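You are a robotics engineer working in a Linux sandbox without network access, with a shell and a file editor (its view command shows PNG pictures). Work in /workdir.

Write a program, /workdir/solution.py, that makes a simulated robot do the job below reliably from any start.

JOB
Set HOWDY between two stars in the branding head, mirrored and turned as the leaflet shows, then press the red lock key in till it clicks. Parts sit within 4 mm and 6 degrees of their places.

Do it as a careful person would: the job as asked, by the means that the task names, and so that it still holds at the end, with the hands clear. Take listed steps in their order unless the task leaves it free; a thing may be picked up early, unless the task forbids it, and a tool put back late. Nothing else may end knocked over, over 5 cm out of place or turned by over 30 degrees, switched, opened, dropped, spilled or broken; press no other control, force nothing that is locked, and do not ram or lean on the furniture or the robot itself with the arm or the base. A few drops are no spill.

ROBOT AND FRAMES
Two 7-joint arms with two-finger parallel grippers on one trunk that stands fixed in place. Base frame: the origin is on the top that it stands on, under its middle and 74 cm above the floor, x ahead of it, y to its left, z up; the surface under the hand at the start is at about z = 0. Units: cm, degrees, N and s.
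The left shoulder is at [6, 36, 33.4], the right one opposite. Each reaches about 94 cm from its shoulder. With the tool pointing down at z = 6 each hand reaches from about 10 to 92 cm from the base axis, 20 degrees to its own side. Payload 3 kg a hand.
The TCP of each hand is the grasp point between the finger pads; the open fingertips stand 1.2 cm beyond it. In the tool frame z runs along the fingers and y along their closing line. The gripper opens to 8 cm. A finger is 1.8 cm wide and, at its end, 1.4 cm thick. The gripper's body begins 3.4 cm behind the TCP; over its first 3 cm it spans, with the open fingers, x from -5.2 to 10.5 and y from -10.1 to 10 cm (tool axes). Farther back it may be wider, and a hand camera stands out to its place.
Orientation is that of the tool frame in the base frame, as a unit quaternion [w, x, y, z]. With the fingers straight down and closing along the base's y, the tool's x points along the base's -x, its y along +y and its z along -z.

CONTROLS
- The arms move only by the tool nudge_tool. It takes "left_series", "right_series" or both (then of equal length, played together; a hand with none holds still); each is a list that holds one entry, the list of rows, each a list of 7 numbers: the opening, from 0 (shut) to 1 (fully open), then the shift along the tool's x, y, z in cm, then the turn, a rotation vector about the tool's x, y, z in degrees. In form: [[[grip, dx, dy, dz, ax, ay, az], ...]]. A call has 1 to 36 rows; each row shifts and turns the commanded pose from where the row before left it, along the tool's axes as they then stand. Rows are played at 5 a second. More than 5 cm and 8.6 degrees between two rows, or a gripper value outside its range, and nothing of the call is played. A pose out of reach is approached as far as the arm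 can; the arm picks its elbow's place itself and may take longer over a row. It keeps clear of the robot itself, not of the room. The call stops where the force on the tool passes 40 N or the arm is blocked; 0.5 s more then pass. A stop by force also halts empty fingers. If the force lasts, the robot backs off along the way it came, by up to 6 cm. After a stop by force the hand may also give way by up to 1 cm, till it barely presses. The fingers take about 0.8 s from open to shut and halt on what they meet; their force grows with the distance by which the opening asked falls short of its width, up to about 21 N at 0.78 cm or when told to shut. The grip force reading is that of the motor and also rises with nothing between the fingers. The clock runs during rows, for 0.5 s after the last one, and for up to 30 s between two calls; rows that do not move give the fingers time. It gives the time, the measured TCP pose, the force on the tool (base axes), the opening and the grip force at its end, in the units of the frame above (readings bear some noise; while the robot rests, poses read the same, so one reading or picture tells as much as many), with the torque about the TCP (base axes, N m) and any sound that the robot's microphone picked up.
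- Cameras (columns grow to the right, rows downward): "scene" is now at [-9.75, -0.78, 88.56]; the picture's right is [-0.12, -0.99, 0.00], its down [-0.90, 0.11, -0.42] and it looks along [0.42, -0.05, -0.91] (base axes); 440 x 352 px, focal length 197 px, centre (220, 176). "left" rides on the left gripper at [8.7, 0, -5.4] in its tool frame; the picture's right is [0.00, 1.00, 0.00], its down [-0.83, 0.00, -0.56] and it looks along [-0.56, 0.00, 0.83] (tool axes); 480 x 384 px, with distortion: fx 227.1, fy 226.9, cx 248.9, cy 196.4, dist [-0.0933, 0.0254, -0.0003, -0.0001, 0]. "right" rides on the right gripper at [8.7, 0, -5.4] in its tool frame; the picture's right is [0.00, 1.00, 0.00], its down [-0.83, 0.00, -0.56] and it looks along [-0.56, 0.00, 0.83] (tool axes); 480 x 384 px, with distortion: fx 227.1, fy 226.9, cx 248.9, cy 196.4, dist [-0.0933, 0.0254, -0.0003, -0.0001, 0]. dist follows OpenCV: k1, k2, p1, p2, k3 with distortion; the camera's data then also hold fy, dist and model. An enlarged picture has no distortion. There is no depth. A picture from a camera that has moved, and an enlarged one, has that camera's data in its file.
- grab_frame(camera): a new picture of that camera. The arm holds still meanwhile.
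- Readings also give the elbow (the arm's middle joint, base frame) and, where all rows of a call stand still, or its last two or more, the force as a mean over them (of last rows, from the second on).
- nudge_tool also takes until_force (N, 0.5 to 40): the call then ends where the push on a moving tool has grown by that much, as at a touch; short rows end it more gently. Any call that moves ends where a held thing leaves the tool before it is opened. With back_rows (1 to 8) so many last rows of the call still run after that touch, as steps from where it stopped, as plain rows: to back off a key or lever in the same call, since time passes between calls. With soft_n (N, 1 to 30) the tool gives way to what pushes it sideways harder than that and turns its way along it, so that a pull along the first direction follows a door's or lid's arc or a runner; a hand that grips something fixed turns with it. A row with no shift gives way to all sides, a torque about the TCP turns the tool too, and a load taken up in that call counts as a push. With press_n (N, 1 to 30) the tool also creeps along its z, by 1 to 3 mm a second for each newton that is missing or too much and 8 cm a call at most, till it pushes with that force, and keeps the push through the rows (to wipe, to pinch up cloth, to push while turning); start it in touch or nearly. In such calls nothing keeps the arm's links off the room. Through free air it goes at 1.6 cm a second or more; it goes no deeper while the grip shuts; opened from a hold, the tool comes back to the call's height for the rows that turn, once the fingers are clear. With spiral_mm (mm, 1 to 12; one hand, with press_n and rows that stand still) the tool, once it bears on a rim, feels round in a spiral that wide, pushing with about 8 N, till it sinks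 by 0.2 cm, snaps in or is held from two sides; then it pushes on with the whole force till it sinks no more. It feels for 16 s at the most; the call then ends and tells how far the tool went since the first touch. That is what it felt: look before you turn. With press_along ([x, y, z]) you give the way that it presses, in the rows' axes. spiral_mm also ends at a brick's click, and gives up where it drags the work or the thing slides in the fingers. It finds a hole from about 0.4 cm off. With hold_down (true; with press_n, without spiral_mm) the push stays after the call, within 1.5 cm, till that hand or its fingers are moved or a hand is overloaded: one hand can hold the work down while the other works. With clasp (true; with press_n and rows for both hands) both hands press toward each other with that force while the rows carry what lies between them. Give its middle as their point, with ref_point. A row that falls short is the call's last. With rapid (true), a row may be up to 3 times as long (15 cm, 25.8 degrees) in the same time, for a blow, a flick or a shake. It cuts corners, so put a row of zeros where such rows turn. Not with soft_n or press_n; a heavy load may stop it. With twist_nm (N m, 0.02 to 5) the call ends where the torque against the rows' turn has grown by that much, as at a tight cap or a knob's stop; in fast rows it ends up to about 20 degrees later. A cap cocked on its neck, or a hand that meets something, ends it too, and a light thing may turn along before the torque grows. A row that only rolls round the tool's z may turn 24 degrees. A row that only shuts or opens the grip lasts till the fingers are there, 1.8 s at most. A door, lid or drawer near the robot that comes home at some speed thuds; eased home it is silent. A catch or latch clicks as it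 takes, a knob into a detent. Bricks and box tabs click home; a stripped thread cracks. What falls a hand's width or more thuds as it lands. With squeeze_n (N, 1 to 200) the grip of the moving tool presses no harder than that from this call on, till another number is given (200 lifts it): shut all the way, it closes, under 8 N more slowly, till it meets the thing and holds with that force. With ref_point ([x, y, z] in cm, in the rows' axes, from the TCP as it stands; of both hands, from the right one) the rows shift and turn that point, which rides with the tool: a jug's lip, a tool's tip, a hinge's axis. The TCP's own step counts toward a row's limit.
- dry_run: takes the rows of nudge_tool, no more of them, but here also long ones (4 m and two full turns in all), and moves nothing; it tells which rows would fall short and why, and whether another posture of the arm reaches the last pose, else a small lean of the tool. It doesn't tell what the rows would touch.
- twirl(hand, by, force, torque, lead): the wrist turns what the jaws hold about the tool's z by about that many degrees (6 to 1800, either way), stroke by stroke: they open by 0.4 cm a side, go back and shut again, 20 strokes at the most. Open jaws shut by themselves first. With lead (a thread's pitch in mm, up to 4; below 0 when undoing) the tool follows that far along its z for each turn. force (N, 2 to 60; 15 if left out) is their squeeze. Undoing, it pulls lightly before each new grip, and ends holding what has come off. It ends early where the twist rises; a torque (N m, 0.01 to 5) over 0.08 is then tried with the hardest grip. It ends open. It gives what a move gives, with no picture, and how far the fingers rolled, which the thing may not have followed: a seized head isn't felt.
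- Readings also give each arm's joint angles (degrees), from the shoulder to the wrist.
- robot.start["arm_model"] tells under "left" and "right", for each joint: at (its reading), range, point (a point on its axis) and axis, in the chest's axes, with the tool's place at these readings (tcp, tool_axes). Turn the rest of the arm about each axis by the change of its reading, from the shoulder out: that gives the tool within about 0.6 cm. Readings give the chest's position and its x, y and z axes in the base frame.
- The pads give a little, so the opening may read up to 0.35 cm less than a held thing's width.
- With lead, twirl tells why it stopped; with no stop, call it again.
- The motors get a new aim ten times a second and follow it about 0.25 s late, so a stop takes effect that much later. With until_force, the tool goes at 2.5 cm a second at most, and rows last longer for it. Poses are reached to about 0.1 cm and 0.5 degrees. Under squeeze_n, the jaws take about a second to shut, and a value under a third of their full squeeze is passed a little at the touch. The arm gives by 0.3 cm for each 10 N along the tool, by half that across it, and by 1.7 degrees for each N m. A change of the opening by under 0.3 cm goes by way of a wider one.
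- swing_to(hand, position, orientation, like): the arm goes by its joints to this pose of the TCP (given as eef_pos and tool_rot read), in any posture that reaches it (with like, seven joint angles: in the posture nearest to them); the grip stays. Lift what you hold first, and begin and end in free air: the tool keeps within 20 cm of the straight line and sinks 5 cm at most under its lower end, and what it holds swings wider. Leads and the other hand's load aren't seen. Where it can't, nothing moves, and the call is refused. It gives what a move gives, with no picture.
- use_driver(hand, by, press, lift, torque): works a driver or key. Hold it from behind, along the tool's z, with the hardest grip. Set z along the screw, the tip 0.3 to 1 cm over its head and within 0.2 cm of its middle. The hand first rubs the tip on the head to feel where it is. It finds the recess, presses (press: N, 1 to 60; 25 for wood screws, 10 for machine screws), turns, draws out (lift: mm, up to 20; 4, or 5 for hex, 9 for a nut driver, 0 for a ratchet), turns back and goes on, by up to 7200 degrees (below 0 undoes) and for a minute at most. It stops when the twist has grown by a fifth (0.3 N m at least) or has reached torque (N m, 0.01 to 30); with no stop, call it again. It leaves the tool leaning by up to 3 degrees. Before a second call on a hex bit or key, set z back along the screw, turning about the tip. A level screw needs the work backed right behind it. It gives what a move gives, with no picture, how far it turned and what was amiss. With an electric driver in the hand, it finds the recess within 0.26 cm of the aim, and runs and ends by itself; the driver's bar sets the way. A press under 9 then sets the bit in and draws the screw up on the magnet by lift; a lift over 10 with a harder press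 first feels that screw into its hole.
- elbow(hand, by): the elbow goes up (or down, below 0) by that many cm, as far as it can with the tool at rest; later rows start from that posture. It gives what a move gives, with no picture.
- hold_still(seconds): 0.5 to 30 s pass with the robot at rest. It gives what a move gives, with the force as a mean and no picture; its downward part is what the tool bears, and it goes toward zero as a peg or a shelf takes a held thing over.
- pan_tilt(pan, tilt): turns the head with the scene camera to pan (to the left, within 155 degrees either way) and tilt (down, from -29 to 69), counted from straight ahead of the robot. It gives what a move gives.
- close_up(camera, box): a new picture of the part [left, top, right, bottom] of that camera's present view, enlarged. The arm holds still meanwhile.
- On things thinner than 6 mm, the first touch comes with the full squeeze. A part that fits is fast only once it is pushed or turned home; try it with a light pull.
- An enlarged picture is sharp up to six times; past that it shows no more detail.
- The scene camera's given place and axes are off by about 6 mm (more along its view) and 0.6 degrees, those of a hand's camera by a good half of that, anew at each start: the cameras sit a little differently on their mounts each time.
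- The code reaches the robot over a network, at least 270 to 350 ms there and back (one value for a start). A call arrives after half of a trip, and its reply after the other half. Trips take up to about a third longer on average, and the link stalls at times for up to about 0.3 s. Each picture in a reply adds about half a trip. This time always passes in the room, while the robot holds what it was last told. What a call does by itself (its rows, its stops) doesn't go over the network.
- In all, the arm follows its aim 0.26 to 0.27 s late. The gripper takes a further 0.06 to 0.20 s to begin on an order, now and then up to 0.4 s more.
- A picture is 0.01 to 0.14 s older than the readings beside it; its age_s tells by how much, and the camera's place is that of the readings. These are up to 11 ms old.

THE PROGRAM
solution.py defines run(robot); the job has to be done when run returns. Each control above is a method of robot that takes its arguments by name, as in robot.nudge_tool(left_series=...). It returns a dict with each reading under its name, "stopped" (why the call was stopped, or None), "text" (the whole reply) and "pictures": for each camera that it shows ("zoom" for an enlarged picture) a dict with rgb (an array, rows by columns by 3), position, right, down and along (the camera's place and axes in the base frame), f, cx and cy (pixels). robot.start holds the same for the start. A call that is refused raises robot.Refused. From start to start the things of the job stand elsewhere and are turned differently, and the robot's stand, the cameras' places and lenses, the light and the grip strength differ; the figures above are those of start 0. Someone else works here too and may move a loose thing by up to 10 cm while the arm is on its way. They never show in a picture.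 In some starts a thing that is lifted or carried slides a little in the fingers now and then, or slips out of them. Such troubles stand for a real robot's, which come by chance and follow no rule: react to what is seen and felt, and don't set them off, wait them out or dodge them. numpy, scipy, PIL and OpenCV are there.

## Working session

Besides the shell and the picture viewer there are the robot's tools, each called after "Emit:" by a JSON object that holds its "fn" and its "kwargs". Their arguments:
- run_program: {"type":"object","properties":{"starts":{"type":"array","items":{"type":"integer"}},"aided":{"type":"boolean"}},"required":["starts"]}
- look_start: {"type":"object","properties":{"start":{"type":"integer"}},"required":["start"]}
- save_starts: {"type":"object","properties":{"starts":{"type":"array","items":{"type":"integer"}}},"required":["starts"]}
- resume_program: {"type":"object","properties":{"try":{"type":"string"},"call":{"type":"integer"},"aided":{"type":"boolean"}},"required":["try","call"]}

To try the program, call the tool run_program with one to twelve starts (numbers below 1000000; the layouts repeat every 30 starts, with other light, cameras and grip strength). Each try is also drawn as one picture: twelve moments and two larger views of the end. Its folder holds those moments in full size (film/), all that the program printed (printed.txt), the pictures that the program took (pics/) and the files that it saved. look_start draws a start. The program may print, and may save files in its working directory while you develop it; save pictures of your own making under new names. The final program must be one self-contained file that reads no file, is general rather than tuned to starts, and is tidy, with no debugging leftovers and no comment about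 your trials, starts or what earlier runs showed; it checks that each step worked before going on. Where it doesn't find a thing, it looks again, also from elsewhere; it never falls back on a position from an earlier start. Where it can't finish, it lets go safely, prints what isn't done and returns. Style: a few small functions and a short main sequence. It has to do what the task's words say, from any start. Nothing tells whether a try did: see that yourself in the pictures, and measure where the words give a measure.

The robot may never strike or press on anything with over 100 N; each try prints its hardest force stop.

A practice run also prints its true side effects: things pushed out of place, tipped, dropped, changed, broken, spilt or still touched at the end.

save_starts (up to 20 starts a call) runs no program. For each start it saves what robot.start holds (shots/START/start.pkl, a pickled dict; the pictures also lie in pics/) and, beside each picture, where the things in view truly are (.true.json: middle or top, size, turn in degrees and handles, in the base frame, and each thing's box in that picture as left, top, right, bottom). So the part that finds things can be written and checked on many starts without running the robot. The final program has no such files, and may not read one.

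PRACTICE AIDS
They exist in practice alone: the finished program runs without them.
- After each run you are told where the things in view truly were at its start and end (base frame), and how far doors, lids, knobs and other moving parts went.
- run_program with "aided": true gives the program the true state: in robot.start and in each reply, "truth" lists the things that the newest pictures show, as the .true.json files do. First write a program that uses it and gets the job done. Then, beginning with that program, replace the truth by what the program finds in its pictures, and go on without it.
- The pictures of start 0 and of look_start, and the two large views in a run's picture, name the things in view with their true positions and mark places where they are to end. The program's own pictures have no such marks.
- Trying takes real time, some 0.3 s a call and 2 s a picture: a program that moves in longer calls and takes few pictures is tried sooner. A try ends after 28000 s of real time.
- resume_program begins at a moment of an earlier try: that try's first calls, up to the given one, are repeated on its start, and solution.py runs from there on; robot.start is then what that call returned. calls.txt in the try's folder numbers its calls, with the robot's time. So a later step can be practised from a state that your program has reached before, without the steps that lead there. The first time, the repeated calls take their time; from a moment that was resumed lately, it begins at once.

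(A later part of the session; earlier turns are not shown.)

```bash
cd /workdir && ls && cat build.sh && wc -l p_*.py && cat p_geo.py p_arm.py p_things.py
```

```text
bak1
build.sh
cal0.pkl
cal0.py
collect.py
collect_tiles.py
dev_log.py
dev_truth.py
exp1.py
exp2.py
exp3.py
exp4.py
gl0.py
gl1.py
glyph_avg.pkl
kin.py
layouts.pkl
layouts.py
lib0.py
lib1.py
mk3.sh
mk_exp.sh
mont.py
o_0.txt
o_1.txt
o_A.txt
o_x.txt
p_arm.py
p_fit.py
p_geo.py
p_job.py
p_look.py
p_plan.py
p_see.py
p_survey.py
p_things.py
pics
rep.sh
runs
shots
solution.py
start0
t_cal.py
t_head.py
t_id.py
t_id2.py
t_id3.py
t_ik.py
t_lib.py
t_map.py
t_o.py
t_plan.py
t_probe.py
t_sheet.py
t_survey.py
t_x.py
tools_list.py
tri.py
vis0.py
vis1.py
cd /workdir; cat p_geo.py p_arm.py p_things.py p_see.py p_fit.py p_survey.py p_plan.py p_look.py p_job.py > solution.py
[ "$1" = dev ] && cat dev_log.py >> solution.py
python3 -c "import ast;ast.parse(open('solution.py').read())"; wc -l solution.py
  263 p_arm.py
  141 p_fit.py
   74 p_geo.py
  170 p_job.py
  172 p_look.py
  122 p_plan.py
  127 p_see.py
   81 p_survey.py
  101 p_things.py
 1251 total
"""Set the stars and HOWDY in the branding head in the leaflet's order, then press the key home.

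Lengths are in cm and angles in degrees. A frame is a 4 x 4 pose in the robot's base frame.
"""
from contextlib import suppress
from dataclasses import dataclass
from functools import cache
from itertools import product, repeat

import cv2
import numpy as np
from numpy.lib.stride_tricks import sliding_window_view
from numpy.linalg import inv, norm
from scipy.ndimage import distance_transform_edt, label
from scipy.optimize import least_squares
from scipy.spatial.transform import Rotation

ATTEMPTS = 20
RANDOM = np.random.default_rng(0)
UPRIGHT = np.eye(4)


class Setback(Exception):
    """A step did not work out."""


# ---------------------------------------------------------------- geometry

def shift(x=0, y=0, z=0):
    frame = np.eye(4)
    frame[:3, 3] = x, y, z
    return frame


def motion(six):
    """The frames for shifts and rotation vectors, given as rows of six numbers."""
    six = np.asarray(six, float)
    frames = np.tile(np.eye(4), six.shape[:-1] + (1, 1))
    frames[..., :3, :3] = Rotation.from_rotvec(six[..., 3:], degrees=True).as_matrix()
    frames[..., :3, 3] = six[..., :3]
    return frames


def turn(axis, degrees):
    return motion(np.eye(6)[3 + 'xyz'.index(axis)] * degrees)


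def gap(start, goal):
    """The shift and the rotation vector from one frame to another, in the first one's axes."""
    step = inv(start) @ goal
    return step[:3, 3], Rotation.from_matrix(step[:3, :3]).as_rotvec(degrees=True)


def apply(frames, points):
    return np.asarray(points) @ np.swapaxes(frames[..., :3, :3], -1, -2) + frames[..., None, :3, 3]


def lattice(*values):
    return np.array(list(product(*map(np.atleast_1d, values))), float)


def box_distance(points, frame, size):
    beyond = np.abs((points - frame[:3, 3]) @ frame[:3, :3]) - np.divide(size, 2)
    return norm(np.maximum(beyond, 0), axis=-1) + np.minimum(beyond.max(-1), 0)


def tool_axes(yaw, lean=0):
    """Fingers down, leaning about their closing line; a lean above 0 raises the camera."""
    return turn('z', yaw) @ turn('y', lean + 180)


def bearing(direction):
    return np.degrees(np.arctan2(direction[1], direction[0]))


# ---------------------------------------------------------------- arms

FINGERTIP = 1.23
HOVER = 9.0
FLOOR = 6.5
HAND = np.vstack([lattice((-3, 3), np.linspace(-10.1, 10.1, 9), (-3.4, -7)),
                  lattice(-5.2, (-3, 0, 3), (-4.45, -8)),
                  lattice(9.2, (-2.5, 0, 2.5), -4.5), lattice(11.2, (-2.5, 0, 2.5), (-7.8, -10))])
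HAND_BALLS = np.vstack([lattice(0, (-7, -2.4, 2.4, 7), -7, 3.9), lattice(0, (-2, 2), -1, 2.5),
                        [(8.8, 0, -6.8, 2.8), (-3, 0, -6.5, 3.1)],
                        [(0, 0, -13, 5), (0, 0, -19, 6.5), (0, 0, -25, 5.5)]])
RADII = np.r_[10.5, 9, 5.8, 6.7, 6.7, 6.7, 6.3, 6.3, 6.5, 6, 6.2, 5.3, HAND_BALLS[:, 3]]
# Postures to start the search from: elbow up, elbow aside, wrist turned over, arm bent round its own foot.
SEEDS = np.array([(0, 25, 0, 120, 0, 40, 0),
                  (70, 25, -70, 120, 0, 40, 0), (-70, 25, 70, 120, 0, 40, 0),
                  (0, 17, 0, 160, 143, 0, 0), (0, 17, 0, 160, -143, 0, 0),
                  (103, 78, -78, 155, 55, 105, 0), (-103, 78, 78, 155, -55, 105, 0)], float)


def strain(value, least, ample):
    """A cost that is 0 from an ample value on, 1 at the least one and endless below that."""
    return np.where(value < least, np.inf, np.maximum((ample - value) / (ample - least), 0) ** 2)


class Chain:
    """The kinematics of one arm, for many postures at once."""

    def __init__(self, start, name):
        model = start['arm_model'][name]
        self.at = np.array(model['at'])
        self.low, self.high = np.transpose(model['range'])
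        self.points = np.array(model['point']) + start['chest position']
        self.axes = model['axis'] / norm(model['axis'], axis=1, keepdims=True)
        self.tip = shift(*np.add(model['tcp'], start['chest position']))
        self.tip[:3, :3] = Rotation.from_matrix(np.transpose(model['tool_axes'])).as_matrix()
        self.screws = np.zeros((7, 4, 4))
        self.screws[:, :3, :3] = np.cross(np.eye(3), self.axes[:, None])
        self.screws[:, :3, 3] = np.cross(self.points, self.axes)

    def forward(self, joints):
        """The tool's frame, a point on each joint's axis, and the axes."""
        angles = np.radians(joints - self.at)[..., None, None]
        links = np.eye(4) + np.sin(angles) * self.screws + (1 - np.cos(angles)) * (self.screws @ self.screws)
        for k in range(1, 7):
            links[:, k] = links[:, k - 1] @ links[:, k]
        points = apply(links, self.points[:, None])[:, :, 0]
        return links[:, 6] @ self.tip, points, (links[..., :3, :3] @ self.axes[..., None])[..., 0]

    def balls(self, joints):
        """The centres of the balls of RADII that cover the arm, from its foot to its hand."""
        tool, points, axes = self.forward(joints)
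        shoulder, arm, elbow, _, wrist = np.swapaxes(points[:, 1:6], 0, 1)
        along = axes[:, 4] * np.sign((axes[:, 4] * (wrist - elbow)).sum(1, keepdims=True))
        hinge, knee, knuckle = 6.8 * axes[:, 1], 5 * axes[:, 3], 8 * axes[:, 5]
        foot = shoulder * (1, 0.98, 0)
        links = [foot + (-0.3, 0, 3.6), foot + (0.6, 0, 13.2), shoulder - (0, 0, 11) - hinge / 3,
                 shoulder + hinge, shoulder - hinge, (shoulder + arm) / 2, elbow + knee, elbow - knee,
                 wrist - 24 * along, wrist - 11 * along + knuckle * 0.7, wrist + knuckle, wrist]
        return np.hstack([np.stack(links, 1), apply(tool, HAND_BALLS[:, :3])])

    def play(self, joints):
        """How far the joints are from their limits."""
        return np.minimum(joints - self.low, self.high - joints).min(-1)

    def aim(self, goals, seeds):
        """The seed postures, with the first and the last joint turned toward the goals."""
        out = goals[:, :2, 3] - 20 * goals[:, :2, 2] - self.points[0, :2]
        joints = seeds.copy()
        joints[:, 0] += np.sign(self.axes[0, 2]) * np.degrees(np.arctan2(out[:, 1], out[:, 0]))
        tool, _, axes = self.forward(joints)
        side = np.cross(tool[:, :3, 1], goals[:, :3, 1]) * axes[:, 6]
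        joints[:, 6] = np.degrees(np.arctan2(side.sum(1), (tool[:, :3, 1] * goals[:, :3, 1]).sum(1)))
        return joints

    def solve(self, goals, joints):
        """Postures near the given ones that reach the goals, and the play that is left to their joints."""
        joints, middle = joints.copy(), (self.low[6] + self.high[6]) / 2
        for ease in np.r_[np.zeros(4), np.full(12, 0.5), np.zeros(3)]:
            joints[:, 6] = (joints[:, 6] - middle + 180) % 360 + middle - 180
            tool, points, axes = self.forward(joints)
            twist = np.cross(tool[:, :3, :3], goals[:, :3, :3], axis=1).sum(2) / 2
            error = np.hstack([goals[:, :3, 3] - tool[:, :3, 3], 30 * twist])[..., None]
            effect = np.radians(np.dstack([np.cross(axes, tool[:, None, :3, 3] - points), 30 * axes]))
            jacobian = np.swapaxes(effect, 1, 2)
            away = ease * (np.maximum(self.low + 20 - joints, 0) + np.minimum(self.high - 20 - joints, 0))
            need = error - jacobian @ away[..., None]
            step = (effect @ np.linalg.solve(jacobian @ effect + 5e-4 * np.eye(6), need))[..., 0] + away
            joints += step / np.maximum(1, np.abs(step).max(1, keepdims=True) / 25)
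        facing = (tool[:, :3, :3] * goals[:, :3, :3]).sum((1, 2)) > 2.9
        return joints, np.where(facing & (norm(error[..., 0], axis=1) < 0.2), self.play(joints), -99)


class Arm:
    """One arm with its gripper and its camera. It moves only while the other one is parked."""

    def __init__(self, robot, name, walls):
        self.robot, self.name, self.walls, self.state = robot, name, walls, robot.start
        self.chain = Chain(robot.start, name)
        self.side = np.sign(self.chain.points[0, 1])
        self.lens = robot.start['pictures'][name]
        self.mount = inv(self.tcp) @ given_frame(self.lens)
        self.correction, self.calibrated = np.eye(4), False
        self.opening, self.other, self.sounds = 8.0, None, ''
        self.balked, self.way_back = np.empty((0, 4, 4)), None
        self.home = np.array([0, -25, 70 * self.side * np.sign(self.chain.axes[2, 2]), 115, 0, 70, 0])

    def read(self, what):
        return np.array(self.state[f'{self.name}_{what}'])

    @property
    def joints(self):
        return self.read('joint angles')

    @property
    def tcp(self):
        frame = shift(*self.read('eef_pos'))
        frame[:3, :3] = Rotation.from_quat(np.roll(self.read('tool_rot'), -1)).as_matrix()
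        return frame

    @property
    def parked(self):
        return np.abs(self.joints - self.home).max() < 20

    @property
    def holds(self):
        return self.opening == 0 and self.read('gripper_width') > 0.8

    def clearance(self, joints, other, floor=FLOOR):
        """How far the arm keeps from a level floor and the tall things, and how far from the robot."""
        balls, theirs = self.chain.balls(joints), self.other.chain.balls(other[None])
        room = [balls[:, 5:, 2] - RADII[5:] - floor, balls[:, 5:12, 2] - RADII[5:12]]
        room += [box_distance(balls[:, 5:], *box) - RADII[5:] for box in self.walls]
        body = [(norm(balls[:, first:, None] - near[:, None], axis=-1) - RADII[:near.shape[1]]).min(2)
                - RADII[first:] for first, near in ((9, balls[:, :6]), (5, theirs))]
        return np.hstack(room).min(1), np.hstack(body).min(1)

    def dislike(self, goals):
        """A cost for the tool frames that are like those which the arm has failed to reach."""
        apart = (goals[:, None] - self.balked)[:, :, :3] ** 2
        return 3 * np.exp(-8 * apart[..., :3].sum((2, 3)) - apart[..., :2, 3].sum(2) / 16).sum(1)

    def balk(self, goal, reason):
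        self.balked = np.append(self.balked, [goal], 0)
        raise Setback(f'the {self.name} arm {reason}')

    def postures(self, goals, rise=0, seeds=len(SEEDS)):
        """The best posture at each goal, or so high above it that the tool can sink to it, and its cost."""
        tried = np.repeat(goals, seeds, 0)
        joints = self.chain.aim(tried, np.tile(SEEDS[:seeds], (len(goals), 1)))
        cost = np.zeros(len(tried))
        for height in (0, rise / 2, rise) if rise else (0,):
            live = np.isfinite(cost)
            if live.any():
                joints[live], play = self.chain.solve(shift(z=height) @ tried[live], joints[live])
                room, body = self.clearance(joints[live], self.other.home, FLOOR if height == rise else -9)
                strains = 2 * strain(play, 5, 20) + strain(room, 0, 2) + 3 * strain(body, 0, 4.5)
                cost[live] = np.maximum(cost[live], strains)
        cost += np.abs(joints[:, [2, 4]]).sum(1) / 150 + np.abs(joints - self.joints).sum(1) / 800
        best = cost.reshape(-1, seeds).argmin(1) + seeds * np.arange(len(goals))
        return joints[best], cost[best] + self.dislike(goals)

    def route(self, goal, direct):
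        """Postures that lead from the present one to the goal with nothing in the way, or None."""
        def spare(joints):
            return (np.transpose(self.clearance(joints, self.other.joints)) - least).min(1)

        def passable(a, b):
            return spare(np.linspace(a, b, 2 + int(np.abs(b - a).max() / 2))).min() > 0

        start = self.joints
        least = np.minimum(np.min(self.clearance(np.array([start, goal]), self.other.joints), 1), (0, 3)) - 0.3
        if direct and passable(start, goal):
            return [start, goal]
        for spread in (8, 16, 30, 50, 70):
            vias = start + RANDOM.random((400, 1)) * (goal - start) + RANDOM.normal(0, spread, (400, 7))
            vias = vias[(self.chain.play(vias) > 8) & (spare(vias) > 2)]
            vias = sorted(vias, key=lambda via: norm(via - start) + norm(via - goal))[:30]
            firsts = [via for via in vias if passable(start, via)]
            lasts = [via for via in vias if passable(via, goal)]
            for first, last in sorted(product(firsts, lasts), key=lambda pair: norm(np.subtract(*pair)))[:30]:
                if passable(first, last):
                    return [start, first, last, goal]
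        return None

    def follow(self, route, leg):
        """Swing along a route in legs of so many degrees. Tells whether the robot agreed to all of them."""
        for start, end in zip(route, route[1:]):
            legs = int(np.ceil(np.abs((end - start) / (1, 1, 1, 1, 1, 1, 2)).max() / leg))
            for posture in np.linspace(start, end, legs + 1)[1:]:
                tool = self.chain.forward(posture[None])[0][0]
                quaternion = np.roll(Rotation.from_matrix(tool[:3, :3]).as_quat(), 1)
                try:
                    self.call('swing_to', hand=self.name, position=tool[:3, 3].tolist(),
                              orientation=quaternion.tolist(), like=posture.tolist())
                except self.robot.Refused:
                    return False
                if self.state['stopped']:
                    self.balk(tool, self.state['stopped'])
        return True

    def swing(self, goal):
        """Go to a posture by the joints, round whatever is in the way."""
        if goal is not self.home and not self.other.parked:
            self.other.swing(self.other.home)
        for leg, direct in ((60, True), (25, True), (25, False)):
            route = self.route(goal, direct)
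            if route and self.follow(route, leg):
                return
        self.balk(self.chain.forward(goal[None])[0][0], 'found no free way')

    def call(self, control, **arguments):
        self.state = getattr(self.robot, control)(**arguments)
        self.sounds += str(self.state.get('heard') or '')

    def move(self, goal, step=3.0, **options):
        """Go straight to a frame in rows of that length. Tells whether nothing stopped the tool."""
        way, twist = gap(self.tcp, goal)
        count = min(33, int(np.ceil(max(norm(way) / step, norm(twist) / 6, 1))))
        back = Rotation.from_rotvec(-twist / count, degrees=True).as_matrix()
        rows = [[*np.linalg.matrix_power(back, k) @ way / count, *twist / count] for k in range(count)]
        self.nudge(rows + [[0] * 6] * 2, **options)
        return not self.state['stopped']

    def nudge(self, rows, **options):
        series = [[[self.opening / 8, *map(float, row)] for row in rows]]
        self.call('nudge_tool', **{f'{self.name}_series': series}, **options)

    def rise(self, height):
        self.move(shift(z=height) @ self.tcp, 1.5)

    def rise_to(self, level):
        if self.tcp[2, 3] < level:
            self.rise(level - self.tcp[2, 3])

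    def settle(self, goal, within=0.06, step=3.0):
        """Go to a frame and correct what is left over."""
        for _ in range(4):
            self.move(goal, step, until_force=5)
            way, twist = gap(self.tcp, goal)
            if self.state['stopped'] or norm(way) < within and norm(twist) < 0.6:
                break
        if norm(way) > 0.4 or norm(twist) > 2:
            self.balk(goal, 'stopped short')

        self.opening = opening
        self.nudge([[0] * 6] * 2)
        return float(self.read('gripper_width'))

    def release(self):
        self.set_grip(self.read('gripper_width') + PLAY)
        self.rise(HOVER)

    def look(self, target, size):
        """An enlarged picture, about so many cm wide, of a point."""
        local = apply(inv(self.tcp @ self.mount @ self.correction), [target])[0]
        scale = self.lens['f'] / max(local[2], 1)
        whole = np.array(self.lens['rgb'].shape[1::-1])
        half = whole / 2 * np.clip(size * scale / whole[0], 1 / 6, 1)
        middle = np.clip(local[:2] * scale + (self.lens['cx'], self.lens['cy']), half, whole - half)
        box = np.round([*middle - half, *middle + half]).astype(int).tolist()
        return View(self.robot.close_up(camera=self.name, box=box)['pictures']['zoom'], self)

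# ---------------------------------------------------------------- the things of the job

ORDER = ('star', 'Y', 'D', 'W', 'O', 'H', 'star', 'key')
WIDTHS = dict(star=2.15, Y=1.45, D=1.6, W=2.4, O=1.9, H=1.75, A=2.05, E=1.3, L=1.2, key=1.4)
SYMMETRIC = ('O', 'H', 'key')
HEAD = np.array([18, 5.5, 2.5])
CHANNEL = np.array([15, 2.2, 0.9])
CORNERS = np.array([(1, 1), (-1, 1), (-1, -1), (1, -1)])
KEY_PLACE = 6.72
BOARD_TOP = 0.8
FLOORS = np.array([0, BOARD_TOP, HEAD[2] - CHANNEL[2], HEAD[2]])
LYING = [turn('x', 90), turn('y', 90), turn('x', -90), turn('y', -90)]
FACE_DOWN = turn('x', 180)
PLAY = 1.0
MAP_CORNER, MAP_SCALE, MAP_SHAPE = np.array([2, -66]), 4, (240, 528)


@dataclass(eq=False)
class Part:
    """A type or the key. Its frame is at its middle, with z to its face and y to the top of its letter."""
    kind: str
    frame: np.ndarray

    @property
    def size(self):
        return np.array([WIDTHS[self.kind], 2.0, 3.4 if self.kind == 'key' else 2.3])

    def span(self, direction):
        return np.abs(direction) @ self.size

    @property
    def middle(self):
        return self.frame[:3, 3]

    @property
    def height(self):
        return self.span(self.frame[2, :3])

    def on(self, floor):
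        """The same part, resting on a floor of that height."""
        return Part(self.kind, shift(z=floor + self.height / 2 - self.frame[2, 3]) @ self.frame)


class Bench:
    """What is known of the table. The head's frame is under its middle, with x to LOCK and y to the handle."""

    def __init__(self, robot):
        self.walls = [(shift(-2, 0, 50), (16, 14, 100))]
        self.arms = left, right = [Arm(robot, name, self.walls) for name in ('left', 'right')]
        left.other, right.other = right, left
        self.head, self.centre_line, self.loose, self.seated = None, None, [], []
        self.clutter = np.zeros(MAP_SHAPE)

    def slots(self, kind):
        """The frames in which a part of that kind is the next one in the row."""
        x = KEY_PLACE if kind == 'key' else sum(map(WIDTHS.get, self.seated)) + (WIDTHS[kind] - CHANNEL[0]) / 2
        slot = Part(kind, self.head @ shift(x)).on(HEAD[2] - CHANNEL[2]).frame
        return np.array([slot, slot @ turn('z', 180)] if kind in SYMMETRIC else [slot])

    def row(self):
        length = sum(map(WIDTHS.get, self.seated))
        return self.head @ shift((length - CHANNEL[0]) / 2, 0, 2.7), (length, HEAD[1], 2.1)

    def handle(self):
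        return self.head @ shift(0, 10.4, 1.35), (2.7, 15.2, 2.7)

    def low_boxes(self):
        """The head, its handle, the row of types in it and the loose parts, as frames and sizes."""
        boxes = [(self.head @ shift(z=HEAD[2] / 2), HEAD), self.handle()] + [self.row()] * bool(self.seated)
        return boxes + [(part.frame, part.size) for part in self.loose]

    def may_hold_part(self, point):
        """Whether a point is clear of the tall things, the handle and the arms' feet."""
        gaps = [box_distance(point, *box) - 0.5 for box in (*self.walls, self.handle())]
        return min(gaps + [norm((point - arm.chain.points[0])[:2]) - 9 for arm in self.arms]) > 0

    def free_radius(self, points):
        """How far the table is bare round these points."""
        cells = np.clip((points[..., :2] - MAP_CORNER) * MAP_SCALE, 0, np.subtract(MAP_SHAPE, 1)).astype(int)
        return self.clutter[cells[..., 0], cells[..., 1]]

    def is_own_ground(self, points):
        return np.abs(points[..., 1] - self.centre_line) < 44

    def clutter_height(self, points):
        """On the job's own ground lie only its flat boards; beside it, other work may stand higher."""
        return np.where(self.is_own_ground(points), BOARD_TOP + 0.3, 3.3)

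    def free_spots(self):
        """The middles of the largest bare pieces of table, each with its radius."""
        spots = lattice(range(18, 52), self.centre_line + np.arange(-50, 46), 0)
        radii = np.min([self.free_radius(spots)] + [box_distance(spots, *box) for box in self.walls]
                       + [box_distance(spots, *box) for box in self.low_boxes()], 0)
        found = []
        while radii.max() > 4 and len(found) < 8:
            best = radii.argmax()
            found.append((*spots[best, :2], radii[best]))
            radii[norm(spots - spots[best], axis=1) < 10] = 0
        return found
```

```bash
cd /workdir && cat p_see.py p_fit.py
```

```text
# ---------------------------------------------------------------- pictures

def given_frame(picture):
    frame = shift(*picture['position'])
    axes = np.column_stack([picture[axis] for axis in ('right', 'down', 'along')])
    frame[:3, :3] = Rotation.from_matrix(axes).as_matrix()
    return frame


def blur(image, pixels):
    return cv2.GaussianBlur(image, (0, 0), pixels)


def sample(image, pixels):
    return cv2.remap(image, pixels.astype(np.float32), None, cv2.INTER_LINEAR, borderMode=cv2.BORDER_REPLICATE)


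class View:
    """A picture with its camera's frame. Its tones are lightness, redness and yellowness on a log scale."""

    def __init__(self, picture, arm):
        self.picture, self.arm, self.given, self.focal = picture, arm, given_frame(picture), picture['f']
        self.centre = np.array([picture['cx'], picture['cy']]) - 0.5
        self.grey = picture['rgb'][..., :2].mean(2).astype(np.float32)
        red, green, blue = cv2.split(np.log(picture['rgb'].astype(np.float32) + 10))
        self.tones = cv2.merge([green, red - green, green - blue])
        self.fields = {}

    @property
    def frame(self):
        return self.given @ self.arm.correction

    @property
    def eye(self):
        return self.frame[:3, 3]

    def project(self, points):
        local = (points - self.eye) @ self.frame[:3, :3]
        return self.centre + self.focal * local[..., :2] / np.maximum(local[..., 2:], 0.1)

    def inset(self, points):
        """How many pixels the points lie inside the picture's border."""
        pixels = self.project(points)
        return np.minimum(pixels, self.grey.shape[::-1] - pixels).min(-1)

    def meet(self, pixel, height):
        """The point at that height which a pixel shows."""
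        ray = self.frame[:3, :3] @ [*(pixel - self.centre) / self.focal, 1]
        return self.eye + ray * (height - self.eye[2]) / ray[2]

    def scale(self, point):
        """Pixels to a cm at a point."""
        return self.focal / ((point - self.eye) @ self.frame[:3, 2])

    def flatten(self, plane, size, scale):
        """The lightness of a square of the plane's x and y, seen straight on; rows run along y."""
        steps = (np.arange(size) - (size - 1) / 2) / scale
        points = apply(plane, np.dstack([*np.meshgrid(steps, steps), np.zeros((size, size))]))
        return sample(blur(self.grey, 0.4 * self.scale(plane[:3, 3]) / scale), self.project(points))

    def edges(self, pixels):
        """The picture's edges, smeared so wide, as vectors at twice the angle of their normals."""
        if pixels not in self.fields:
            down, right = np.gradient(blur(self.tones * np.float32((1, 1.5, 1.5)), 1.1), axis=(0, 1))
            field = np.dstack([(right ** 2 - down ** 2).sum(2), (2 * right * down).sum(2)])
            strength = np.sqrt((right ** 2 + down ** 2).sum(2, keepdims=True)) + 1e-6
            self.fields[pixels] = blur(field / strength / (strength + 0.06), pixels) * float(np.hypot(1, pixels / 1.6))
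        return self.fields[pixels]


# ---------------------------------------------------------------- faces of the types

ROUND = np.column_stack([np.cos(np.linspace(0, 2 * np.pi, 41)), np.sin(np.linspace(0, 2 * np.pi, 41))])
TOP = 0.673
STROKES = dict(
    Y=[[(-0.463, TOP), (0, 0), (0.463, TOP)], [(0, 0), (0, -TOP)]],
    D=[[(0.539, TOP), *ROUND[10:31] * (0.654, TOP) + (0.115, 0), (0.539, -TOP), (0.539, TOP)]],
    W=[[(-0.938, TOP), (-0.47, -TOP), (0, 0.4), (0.47, -TOP), (0.938, TOP)]],
    O=[ROUND * (0.687, TOP)],
    H=[[(-0.614, TOP), (-0.614, -TOP)], [(0.614, TOP), (0.614, -TOP)], [(-0.614, 0), (0.614, 0)]],
    A=[[(-0.76, -TOP), (0, TOP), (0.76, -TOP)], [(-0.5, -0.22), (0.5, -0.22)]],
    E=[[(-0.39, TOP), (0.39, TOP), (0.39, -TOP), (-0.39, -TOP)], [(0.39, 0), (-0.23, 0)]],
    L=[[(0.339, TOP), (0.339, -TOP), (-0.339, -TOP)]],
    star=[])
STAR = ROUND[:40:4, ::-1] * np.tile([[0.928], [0.446]], (5, 1)) - (0, 0.087)
FACE_SIZE, FACE_SCALE = 37, 12


def draw_face(kind, angle=0, scale=120, size=370):
    """A type's face, turned by an angle: its letter and its whole area, each as a picture of 0 and 1."""
    def pixels(points):
        return np.round(np.array(points) @ turn('z', angle)[:2, :2].T * scale + (size - 1) / 2).astype(np.int32)

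    letter, area = np.zeros((2, size, size), np.float32)
    cv2.fillPoly(letter, [pixels(STAR)], float(kind == 'star'))
    cv2.polylines(letter, [pixels(stroke) for stroke in STROKES[kind]], False, 1, round(0.31 * scale))
    cv2.fillPoly(area, [pixels(CORNERS * (WIDTHS[kind] / 2 - 0.08, 0.92))], 1)
    return letter, area


@cache
def face_patterns(step):
    """For every kind and every so many degrees: the label, the letter's pattern and the face's area."""
    labels = list(product(STROKES, range(0, 360, step)))
    small = np.array([[cv2.resize(image, (FACE_SIZE, FACE_SIZE), interpolation=cv2.INTER_AREA)
                       for image in draw_face(*label)] for label in labels])
    areas = (small[:, 1] > 0.5).reshape(len(labels), -1).astype(np.float32)
    letters = np.array([blur(letter, 0.6).ravel() for letter in small[:, 0]])
    letters = (letters - (letters * areas).sum(1, keepdims=True) / areas.sum(1, keepdims=True)) * areas
    return labels, letters / norm(letters, axis=1, keepdims=True), areas


def read_face(view, plane, reach, step=10):
    """The type whose face lies in the plane within reach of its middle, and how well it matches."""
    labels, letters, areas = face_patterns(step)
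    slack = round(reach * FACE_SCALE)
    flat = view.flatten(plane, FACE_SIZE + 2 * slack, FACE_SCALE)
    patches = sliding_window_view(flat, (FACE_SIZE, FACE_SIZE)).reshape(-1, FACE_SIZE ** 2)
    count, sums = areas.sum(1), patches @ areas.T
    spread = patches ** 2 @ areas.T - sums ** 2 / count
    scores = patches @ letters.T / np.sqrt(spread + 0.02 * sums ** 2 / count + count)
    place, label = np.unravel_index(scores.argmax(), scores.shape)
    y, x = (np.array(divmod(place, 2 * slack + 1)) - slack) / FACE_SCALE
    kind, angle = labels[label]
    return Part(kind, plane @ shift(x, y, -1.12) @ turn('z', angle)), scores.max()



# ---------------------------------------------------------------- fitting shapes to pictures

FINE = (0.1, 0.05, 0.03)
KEY_LEVELS = [(-1.7, (0.3, 0.1)), (-1, 0), (1.48, 0), (1.7, 0.22)]


def solid_edges(size, levels):
    """The edges of a block that is inset so much at each height, as both ends and both faces' normals."""
    rings = np.array([np.c_[CORNERS * (size[:2] / 2 - inset), np.full(4, z)] for z, inset in levels])
    ahead, lid = np.roll(rings, -1, 1), np.tile((0, 0, 1), (1, 4, 1))
    sides = np.cross(ahead[:-1] - rings[:-1], rings[1:] - rings[:-1])
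    faces = np.vstack([-lid, sides, lid])
    edges = np.vstack([np.stack([rings, ahead, faces[:-1], faces[1:]], 2),
                       np.stack([rings[:-1], rings[1:], sides, np.roll(sides, 1, 1)], 2)])
    return list(edges.reshape(-1, 4, 3))


def flat_edges(corners, z):
    return [[(*a, z), (*b, z), (0, 0, 1), (0, 0, 1)] for a, b in zip(corners, np.roll(corners, 1, 0))]


@cache
def outline(kind):
    """The edges of a thing in short pieces: each with its middle, its extent and its two faces' normals."""
    if kind == 'head':
        edges = solid_edges(HEAD, [(0, 0), (HEAD[2], 0)]) + flat_edges(CORNERS * (7.58, 1.11), HEAD[2])
    elif kind == 'key':
        edges = solid_edges(Part(kind, UPRIGHT).size, KEY_LEVELS)
    else:
        edges = solid_edges(Part(kind, UPRIGHT).size, [(-1.15, 0), (1, 0)])
        letter = draw_face(kind)[0].astype(np.uint8)
        for line in cv2.findContours(letter, cv2.RETR_LIST, cv2.CHAIN_APPROX_NONE)[0]:
            edges += flat_edges((cv2.approxPolyDP(line, 2.5, True)[:, 0] - (len(letter) - 1) / 2) / 120, 1.15)
    pieces = []
    for start, end, *normals in np.array(edges):
        count = int(np.ceil(norm(end - start) / (0.6 if kind == 'head' else 0.3)))
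        pieces += [(start + (end - start) * (k + 0.5) / count, (end - start) / count, *normals) for k in range(count)]
    return np.array(pieces)


def edge_scorer(view, pieces, frame, smear):
    """A function that tells how well a thing's edges lie on the picture's, for many frames near the given one."""
    facing = (pieces[:, 2:] * (apply(inv(frame), [view.eye]) - pieces[:, 0])[:, None]).sum(2).max(1) > 0
    points, extents = np.swapaxes(pieces[facing & (view.inset(apply(frame, pieces[:, 0])) > 3), :2], 0, 1)
    along = (view.project(apply(frame, points + extents)) - view.project(apply(frame, points))) @ (1, 1j)
    doubled = -along ** 2 / (np.abs(along) * np.abs(along).sum() + 1e-9)
    weights = np.column_stack([doubled.real, doubled.imag]).ravel()
    field = view.edges(np.clip(round(smear * view.scale(frame[:3, 3])), 1, 30))

    def score(frames):
        if len(points) < 8:
            return np.zeros(len(frames))
        return sample(field, view.project(apply(frames, points))).reshape(len(frames), -1) @ weights
    return score


def fit(views, pieces, place, spread, smears=(0.2, *FINE), count=160):
    """The numbers for which place(numbers, view) lays a thing's edges best on the pictures', and each one's score."""
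    spread = np.array(spread, float)
    trials = RANDOM.normal(size=(count, len(spread)))
    mean = np.zeros((1, len(spread)))
    for smear in smears:
        scorers = [(edge_scorer(view, pieces, place(mean * spread, view)[0], smear), view) for view in views]
        for _ in range(len(spread)):
            scores = np.mean([score(place(trials * spread, view)) for score, view in scorers], 0)
            best = trials[np.argsort(0.004 * (trials ** 2).sum(1) - scores)[:count // 7]]
            mean = best.mean(0, keepdims=True)
            scatter = 1.5 * np.cov(best.T) + (smear / 4) ** 2 * np.eye(len(spread))
            trials = RANDOM.multivariate_normal(mean[0], scatter, count)
    return mean * spread, np.array([score(place(mean * spread, view))[0] for score, view in scorers])


def fit_frame(views, pieces, frame, spread, axes=UPRIGHT, **options):
    """A thing's frame, searched for by shifts and turns of about that spread in those axes, and its score."""
    pivot = shift(*frame[:3, 3] - axes[:3, 3]) @ axes
    free = np.eye(6)[np.nonzero(spread)]

    def place(numbers, _=None):
        return pivot @ motion(numbers @ free) @ inv(pivot) @ frame

    numbers, scores = fit(views, pieces, place, free @ spread, **options)
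    return place(numbers)[0], scores.mean()


def best_fit(views, guesses):
    """Of several guesses at a part, the one that fits the pictures best, set on its floor, and its score."""
    def refined(part, *spread, seen=views, **options):
        frame, score = fit_frame(seen, outline(part.kind), part.frame, spread, **options)
        return Part(part.kind, frame), score

    part, _ = max((refined(guess, 0.3, 0.3, 0.3, 0, 0, 4) for guess in guesses), key=lambda found: found[1])
    floor = FLOORS[np.abs(part.middle[2] - part.height / 2 - FLOORS).argmin()]
    part, _ = refined(part.on(floor), 0.15, 0.15, 0, 0, 0, 1.5, smears=FINE)
    return part, np.mean([refined(part, 0.05, 0.05, 0, 0, 0, 0, seen=[view], smears=FINE)[1] for view in views])


def search(views, kinds, frames, reach):
    """Parts of these kinds, each resting within reach of a frame where its edges lie best; the best first."""
    steps, found = np.arange(-reach, reach + 0.1, 0.2), []
    moves = motion(lattice(steps, steps, FLOORS, 0, 0, 0))
    for kind, frame in product(kinds, frames):
        frame = Part(kind, frame).on(0).frame
        scores = sum(edge_scorer(view, outline(kind), frame, 0.2)(moves @ frame) for view in views)
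        found.append((scores.max(), Part(kind, moves[scores.argmax()] @ frame)))
    return [part for _, part in sorted(found, key=lambda pair: -pair[0])]


def turned(point, yaws, attitudes):
    return [shift(*point) @ turn('z', yaw) @ attitude for yaw, attitude in product(yaws, attitudes)]


def find_block(views, point, reach):
    """The frame of the plain block, such as a type on its face, that fits best near a point."""
    return search(views, ['O'], turned(point, range(0, 90, 10), [FACE_DOWN]), reach)[0].frame @ FACE_DOWN


def legible_types(views, point, reach):
    """Guesses at the type near a point, from the best readings of its top and its sides."""
    block, read = find_block(views, point, reach), []
    for view, side in product(views, (UPRIGHT, *LYING)):
        plane = block @ side @ shift(z=1.1)
        sight = view.eye - plane[:3, 3]
        if sight @ plane[:3, 2] > 0.3 * norm(sight):
            part, match = read_face(view, plane, 0.7, 90)
            if match > 0.77 and (side is UPRIGHT or part.kind in ORDER):
                read.append((match, part))
    parts = [part for _, part in sorted(read, key=lambda pair: -pair[0])[:3]]
    return parts + [Part('O', part.frame @ turn('z', 90)) for part in parts if part.kind == 'O']


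def illegible_types(views, point, reach, kinds):
    """Guesses at a type near a point that lies with its face hidden, from its size and its blank sides."""
    block = find_block(views, point, reach)
    yaws = bearing(block[:, 0]) + np.arange(0, 360, 90)
    return search(views, sorted(set(kinds)), turned(block[:3, 3], yaws, LYING), 0.4)[:6]


def likely_keys(views, point, reach):
    return search(views, ['key'], turned(point, range(0, 180, 12), [UPRIGHT, FACE_DOWN, *LYING]), reach)[:6]
```

```bash
cd /workdir && cat p_survey.py p_plan.py
```

```text
# ---------------------------------------------------------------- survey of the table

def map_cells(height):
    return np.dstack([*np.indices(MAP_SHAPE) / MAP_SCALE + MAP_CORNER[:, None, None], np.full(MAP_SHAPE, height)])


def mosaic(views, images, height):
    """A map of the table at a height, each cell from the picture that has it nearest to its middle."""
    cells = map_cells(height)
    insets = np.array([view.inset(cells) for view in views])
    layers = np.array([sample(image, view.project(cells)) for view, image in zip(views, images)])
    return layers[(insets.argmax(0), *np.indices(MAP_SHAPE))] * (insets.max(0) > 0)[..., None]


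def find_shape(tones, patches, angles):
    """The frame on a map at which rectangles (x, y, length, width, weights of the tones) fit best."""
    best, half = (-np.inf, None), 26 * MAP_SCALE
    padded = cv2.copyMakeBorder(tones, half, half, half, half, cv2.BORDER_CONSTANT)
    for angle in angles:
        pattern = np.zeros((2 * half + 1, 2 * half + 1, 3), np.float32)
        for x, y, length, width, weights in patches:
            corners = ((x, y) + CORNERS * (length, width) / 2) @ turn('z', angle)[:2, :2].T
            cv2.fillPoly(pattern, [np.round(corners[:, ::-1] * MAP_SCALE + half).astype(np.int32)], weights)
        scores = cv2.matchTemplate(padded, pattern, cv2.TM_CCORR) / np.abs(pattern).sum()
        cell = np.unravel_index(scores.argmax(), scores.shape)
        if scores.max() > best[0]:
            best = scores.max(), shift(*MAP_CORNER + np.divide(cell, MAP_SCALE)) @ turn('z', angle)
    return best[1]


def level_tones(view):
    return blur(view.tones, 1.2) - np.median(view.tones[::4, ::4], (0, 1))


def find_head(views):
    """The head is a dark block with a red handle."""
    tones = np.clip(mosaic(views, map(level_tones, views), HEAD[2]), np.float32((-0.1, -0.4, -0.4)), 0.4)
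    shape = [(0, 0, 20.4, 8, (0, 1, 1)), (0, 0, *HEAD[:2], (-1, -0.6, -0.6)), (0, 13.2, 2.4, 9, (0, 2, 0))]
    rough = find_shape(tones, shape, range(0, 360, 15))
    return find_shape(tones, shape, bearing(rough[:, 0]) + np.arange(-8, 9, 2))


def find_leaflet(views):
    """The middle of the front edge of the leaflet, which is pale and stands at the back."""
    tones = np.clip(mosaic(views, map(level_tones, views), 0), -0.5, 0.5)
    tones[:(42 - MAP_CORNER[0]) * MAP_SCALE] = 0
    shape = [(0, 0.3, 48, 3.6, (-0.5, 1, 0)), (0, 1.1, 42, 2, (0.5, -1, 0))]
    return find_shape(tones, shape, range(-106, -73, 2))


def larger_than(mask, area):
    """The connected pieces of a map that cover more than so many square cm."""
    pieces, _ = label(mask)
    return mask & (np.bincount(pieces.ravel()) > area * MAP_SCALE ** 2)[pieces]


def bare_table(views):
    """A map of how far each cell is from any sharp edge, with boards and the like filled in."""
    slopes = np.full(MAP_SHAPE, -1.0)
    for view in views:
        smooth = blur(view.tones, 1.6) * np.float32((1, 2.5, 1.5))
        slope = cv2.dilate(np.hypot(*np.gradient(smooth, axis=(0, 1))).max(2), np.ones((3, 3)))
        cells = map_cells(BOARD_TOP)
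        slopes = np.maximum(slopes, np.where(view.inset(cells) > 0, sample(slope, view.project(cells)), -1))
    taken = larger_than((slopes > 0.05) | (slopes < 0), 2.5)
    table = larger_than(distance_transform_edt(~taken) > MAP_SCALE, 300)
    return distance_transform_edt(np.pad(table, 1))[1:-1, 1:-1] / MAP_SCALE + table


def spots(view):
    """Points at which something of a type's size stands out, each with its excess of the three tones and the view."""
    middle = view.meet(np.array(view.grey.shape[::-1]) / 2, 2)
    scale = view.scale(middle)
    coded = np.clip(128 + 60 * level_tones(view), 0, 255).astype(np.uint8)
    excess = (coded.astype(np.float32) - cv2.medianBlur(coded, round(3 * scale) * 2 + 1)) / 60
    odd = blur(norm(excess * np.float32((0.6, 1.5, 1.5)), axis=2), 0.55 * scale)
    peaks = np.argwhere((odd == cv2.dilate(odd, np.ones((round(2 * scale),) * 2))) & (odd > 0.16))
    excess = blur(excess, 0.45 * scale)
    return [(view.meet(peak[::-1], 2), excess[tuple(peak)], view) for peak in peaks]



# ---------------------------------------------------------------- planning

PAD = lattice(np.linspace(-0.8, 0.8, 7), 0, np.linspace(-0.4, 1.15, 7))
LEANS = (0, 12, -12, 25, -25, -32, 38, -38, 44, 50, 56)


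@dataclass
class Way:
    """One carry: the arm, the tool's frame in the part's, the part's goal, the postures above both ends."""
    cost: float
    arm: Arm
    grip: np.ndarray
    goal: np.ndarray
    above_start: np.ndarray
    above_goal: np.ndarray


def fingers(opening):
    """Points on the edges of both fingers, in the tool's frame."""
    one = np.vstack([lattice((-0.9, 0, 0.9), (0, 0.7, 1.4), (FINGERTIP, 0)), lattice((-1, 1), 2.7, -2)])
    one[:, 1] += opening / 2
    return np.vstack([one, one * (1, -1, 1)])


def grips(part, skews):
    """Grips across the part, square to its sides or skew by these angles, in its frame, and their costs."""
    found, frame = [], part.frame
    for axis, skew, flip in product(np.argsort(np.abs(frame[2, :3]))[:2], skews, (0, 180)):
        yaw = np.degrees(np.arctan2(-frame[0, axis], frame[1, axis]))
        level = inv(frame) @ shift(*part.middle) @ turn('z', yaw + flip + skew)
        aside = max(0.4, part.span(level[:3, 0]) / 2 - 0.8)
        for lean, offset, depth in product(LEANS, (0, aside, -aside), (1.05, 1.5)):
            tip = shift(offset, 0, part.height / 2 - depth + 0.9 * abs(np.sin(np.radians(lean))))
            grip = level @ tip @ tool_axes(0, lean) @ shift(z=-FINGERTIP)
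            cover = np.mean(box_distance(apply(grip, PAD) * (1, 1, 1.07), UPRIGHT, part.size) < 0)
            if cover > 0.3:
                found.append((abs(lean) / 50 + abs(skew) / 10 + abs(offset) / 4 + 1 - cover, grip))
    return np.array([grip for _, grip in found]), np.array([cost for cost, _ in found])


def crowding(bench, part, frames, held):
    """A cost for how near the opened hand, in these grips on the part at these frames, comes to things."""
    tools = frames @ held
    tips = apply(tools, np.array([fingers(part.span(grip[:3, 1]) + PLAY) for grip in held]))
    body = apply(tools, HAND)
    under = frames[..., 2, 3] - part.span(frames[..., 2, :3]) / 2
    gaps = [tips[..., 2] - np.reshape(under, (-1, 1)), body[..., 2] - 0.2,
            np.maximum(bench.free_radius(body) - 1, body[..., 2] - bench.clutter_height(body))]
    gaps += [box_distance(np.hstack([tips, body]), *box) for box in bench.low_boxes()]
    return strain(np.hstack(gaps).min(1), 0.12, 0.4)


def one_of_each(tools, costs):
    """Of all tool frames that share their axes and about their place the cheapest one, by rising cost."""
    order = np.argsort(costs)[:np.isfinite(costs).sum()]
    keys = np.hstack([np.round(tools[:, :3, :3] * 20).reshape(-1, 9), np.round(tools[:, :2, 3] / 4)])
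    return order[np.sort(np.unique(keys[order], axis=0, return_index=True)[1])]


def ways(bench, arm, part, held, costs, goals, goal_costs, limit):
    """The carries, within a limit of cost, by which an arm brings the part to a goal in one of the grips."""
    starts, start_costs = arm.postures(part.frame @ held, HOVER)
    tools, costs = goals[:, None] @ held, goal_costs[:, None] + costs + start_costs + 0.4 * arm.parked
    to, by = np.nonzero((tools[..., 2, 2] < -0.55) & (costs < limit))
    if not len(to):
        return []
    costs = costs[to, by] + crowding(bench, part, goals[to], held[by])
    best = one_of_each(tools[to, by], costs)[:150]
    to, by = to[best], by[best]
    ends, end_costs = arm.postures(tools[to, by], HOVER, 3 if len(best) < 50 else 1)
    found = map(Way, costs[best] + end_costs, repeat(arm), held[by], goals[to], starts[by], ends)
    return [way for way in found if way.cost < limit]


def resting_places(bench, part, attitudes):
    """Frames in which the part can be let go on the bare table, and their costs. It may tip the last bit."""
    frames, costs, tip = [], [], 4 if part.kind == 'key' else 8
    for (x, y, radius), attitude, yaw in product(bench.free_spots(), attitudes, range(0, 360, 45)):
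        tipped = attitude @ motion([0, 0, 0, *tip * np.cross(part.frame[2, :3], attitude[2, :3])])
        frames.append(Part(part.kind, shift(x, y) @ turn('z', yaw) @ tipped).on(0).frame)
        costs.append(3 * strain(radius, 0, 12))
    return np.reshape(frames, (-1, 4, 4)), np.array(costs)


def settled(kind, frame):
    """A part as it comes to rest when it is let go on the table at a frame."""
    up = frame[2, :3]
    return Part(kind, frame @ motion([0, 0, 0, *np.degrees(np.cross(np.round(up), up))])).on(0)


def plan(bench, part, carries, limit):
    """The first of so many carries that end in the part's slot and keep within a limit of cost, or None."""
    if carries == 1:
        held, costs = grips(part, [0])
        costs[(np.abs(held[:, 1, 1]) < 0.9) | (held[:, 2, 2] > -0.88)] = np.inf
        goals = bench.slots(part.kind)
        goal_costs, most = np.zeros(len(goals)), limit
    else:
        attitudes = [UPRIGHT] if carries == 2 else LYING
        only_moved = abs(part.frame[2, 2] - attitudes[0][2, 2]) < 0.5
        held, costs = grips(part, (0, 20, -20, 40, -40) if only_moved else [0])
        (goals, goal_costs), most = resting_places(bench, part, attitudes), limit + 1.5
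    costs += crowding(bench, part, part.frame, held)
    held, costs, tried = held[costs < most], costs[costs < most], set()
    found = [way for arm in bench.arms for way in ways(bench, arm, part, held, costs, goals, goal_costs, most)]
    for way in sorted(found, key=lambda way: way.cost):
        if len(tried) < 10 and way.goal.tobytes() not in tried:
            tried.add(way.goal.tobytes())
            if carries == 1 or plan(bench, settled(part.kind, way.goal), carries - 1, limit):
                return way
    return None


def next_carry(bench, part):
    """The next carry toward the slot, and whether it is the last. Easy carries go before few carries."""
    fewest = 2 - round(part.frame[2, 2])
    for limit, carries in product((3.5, 5, 8, np.inf), range(fewest, min(fewest + 2, 4))):
        if way := plan(bench, part, carries, limit):
            return way, carries == 1
    raise Setback(f'the {part.kind} is out of reach')
```

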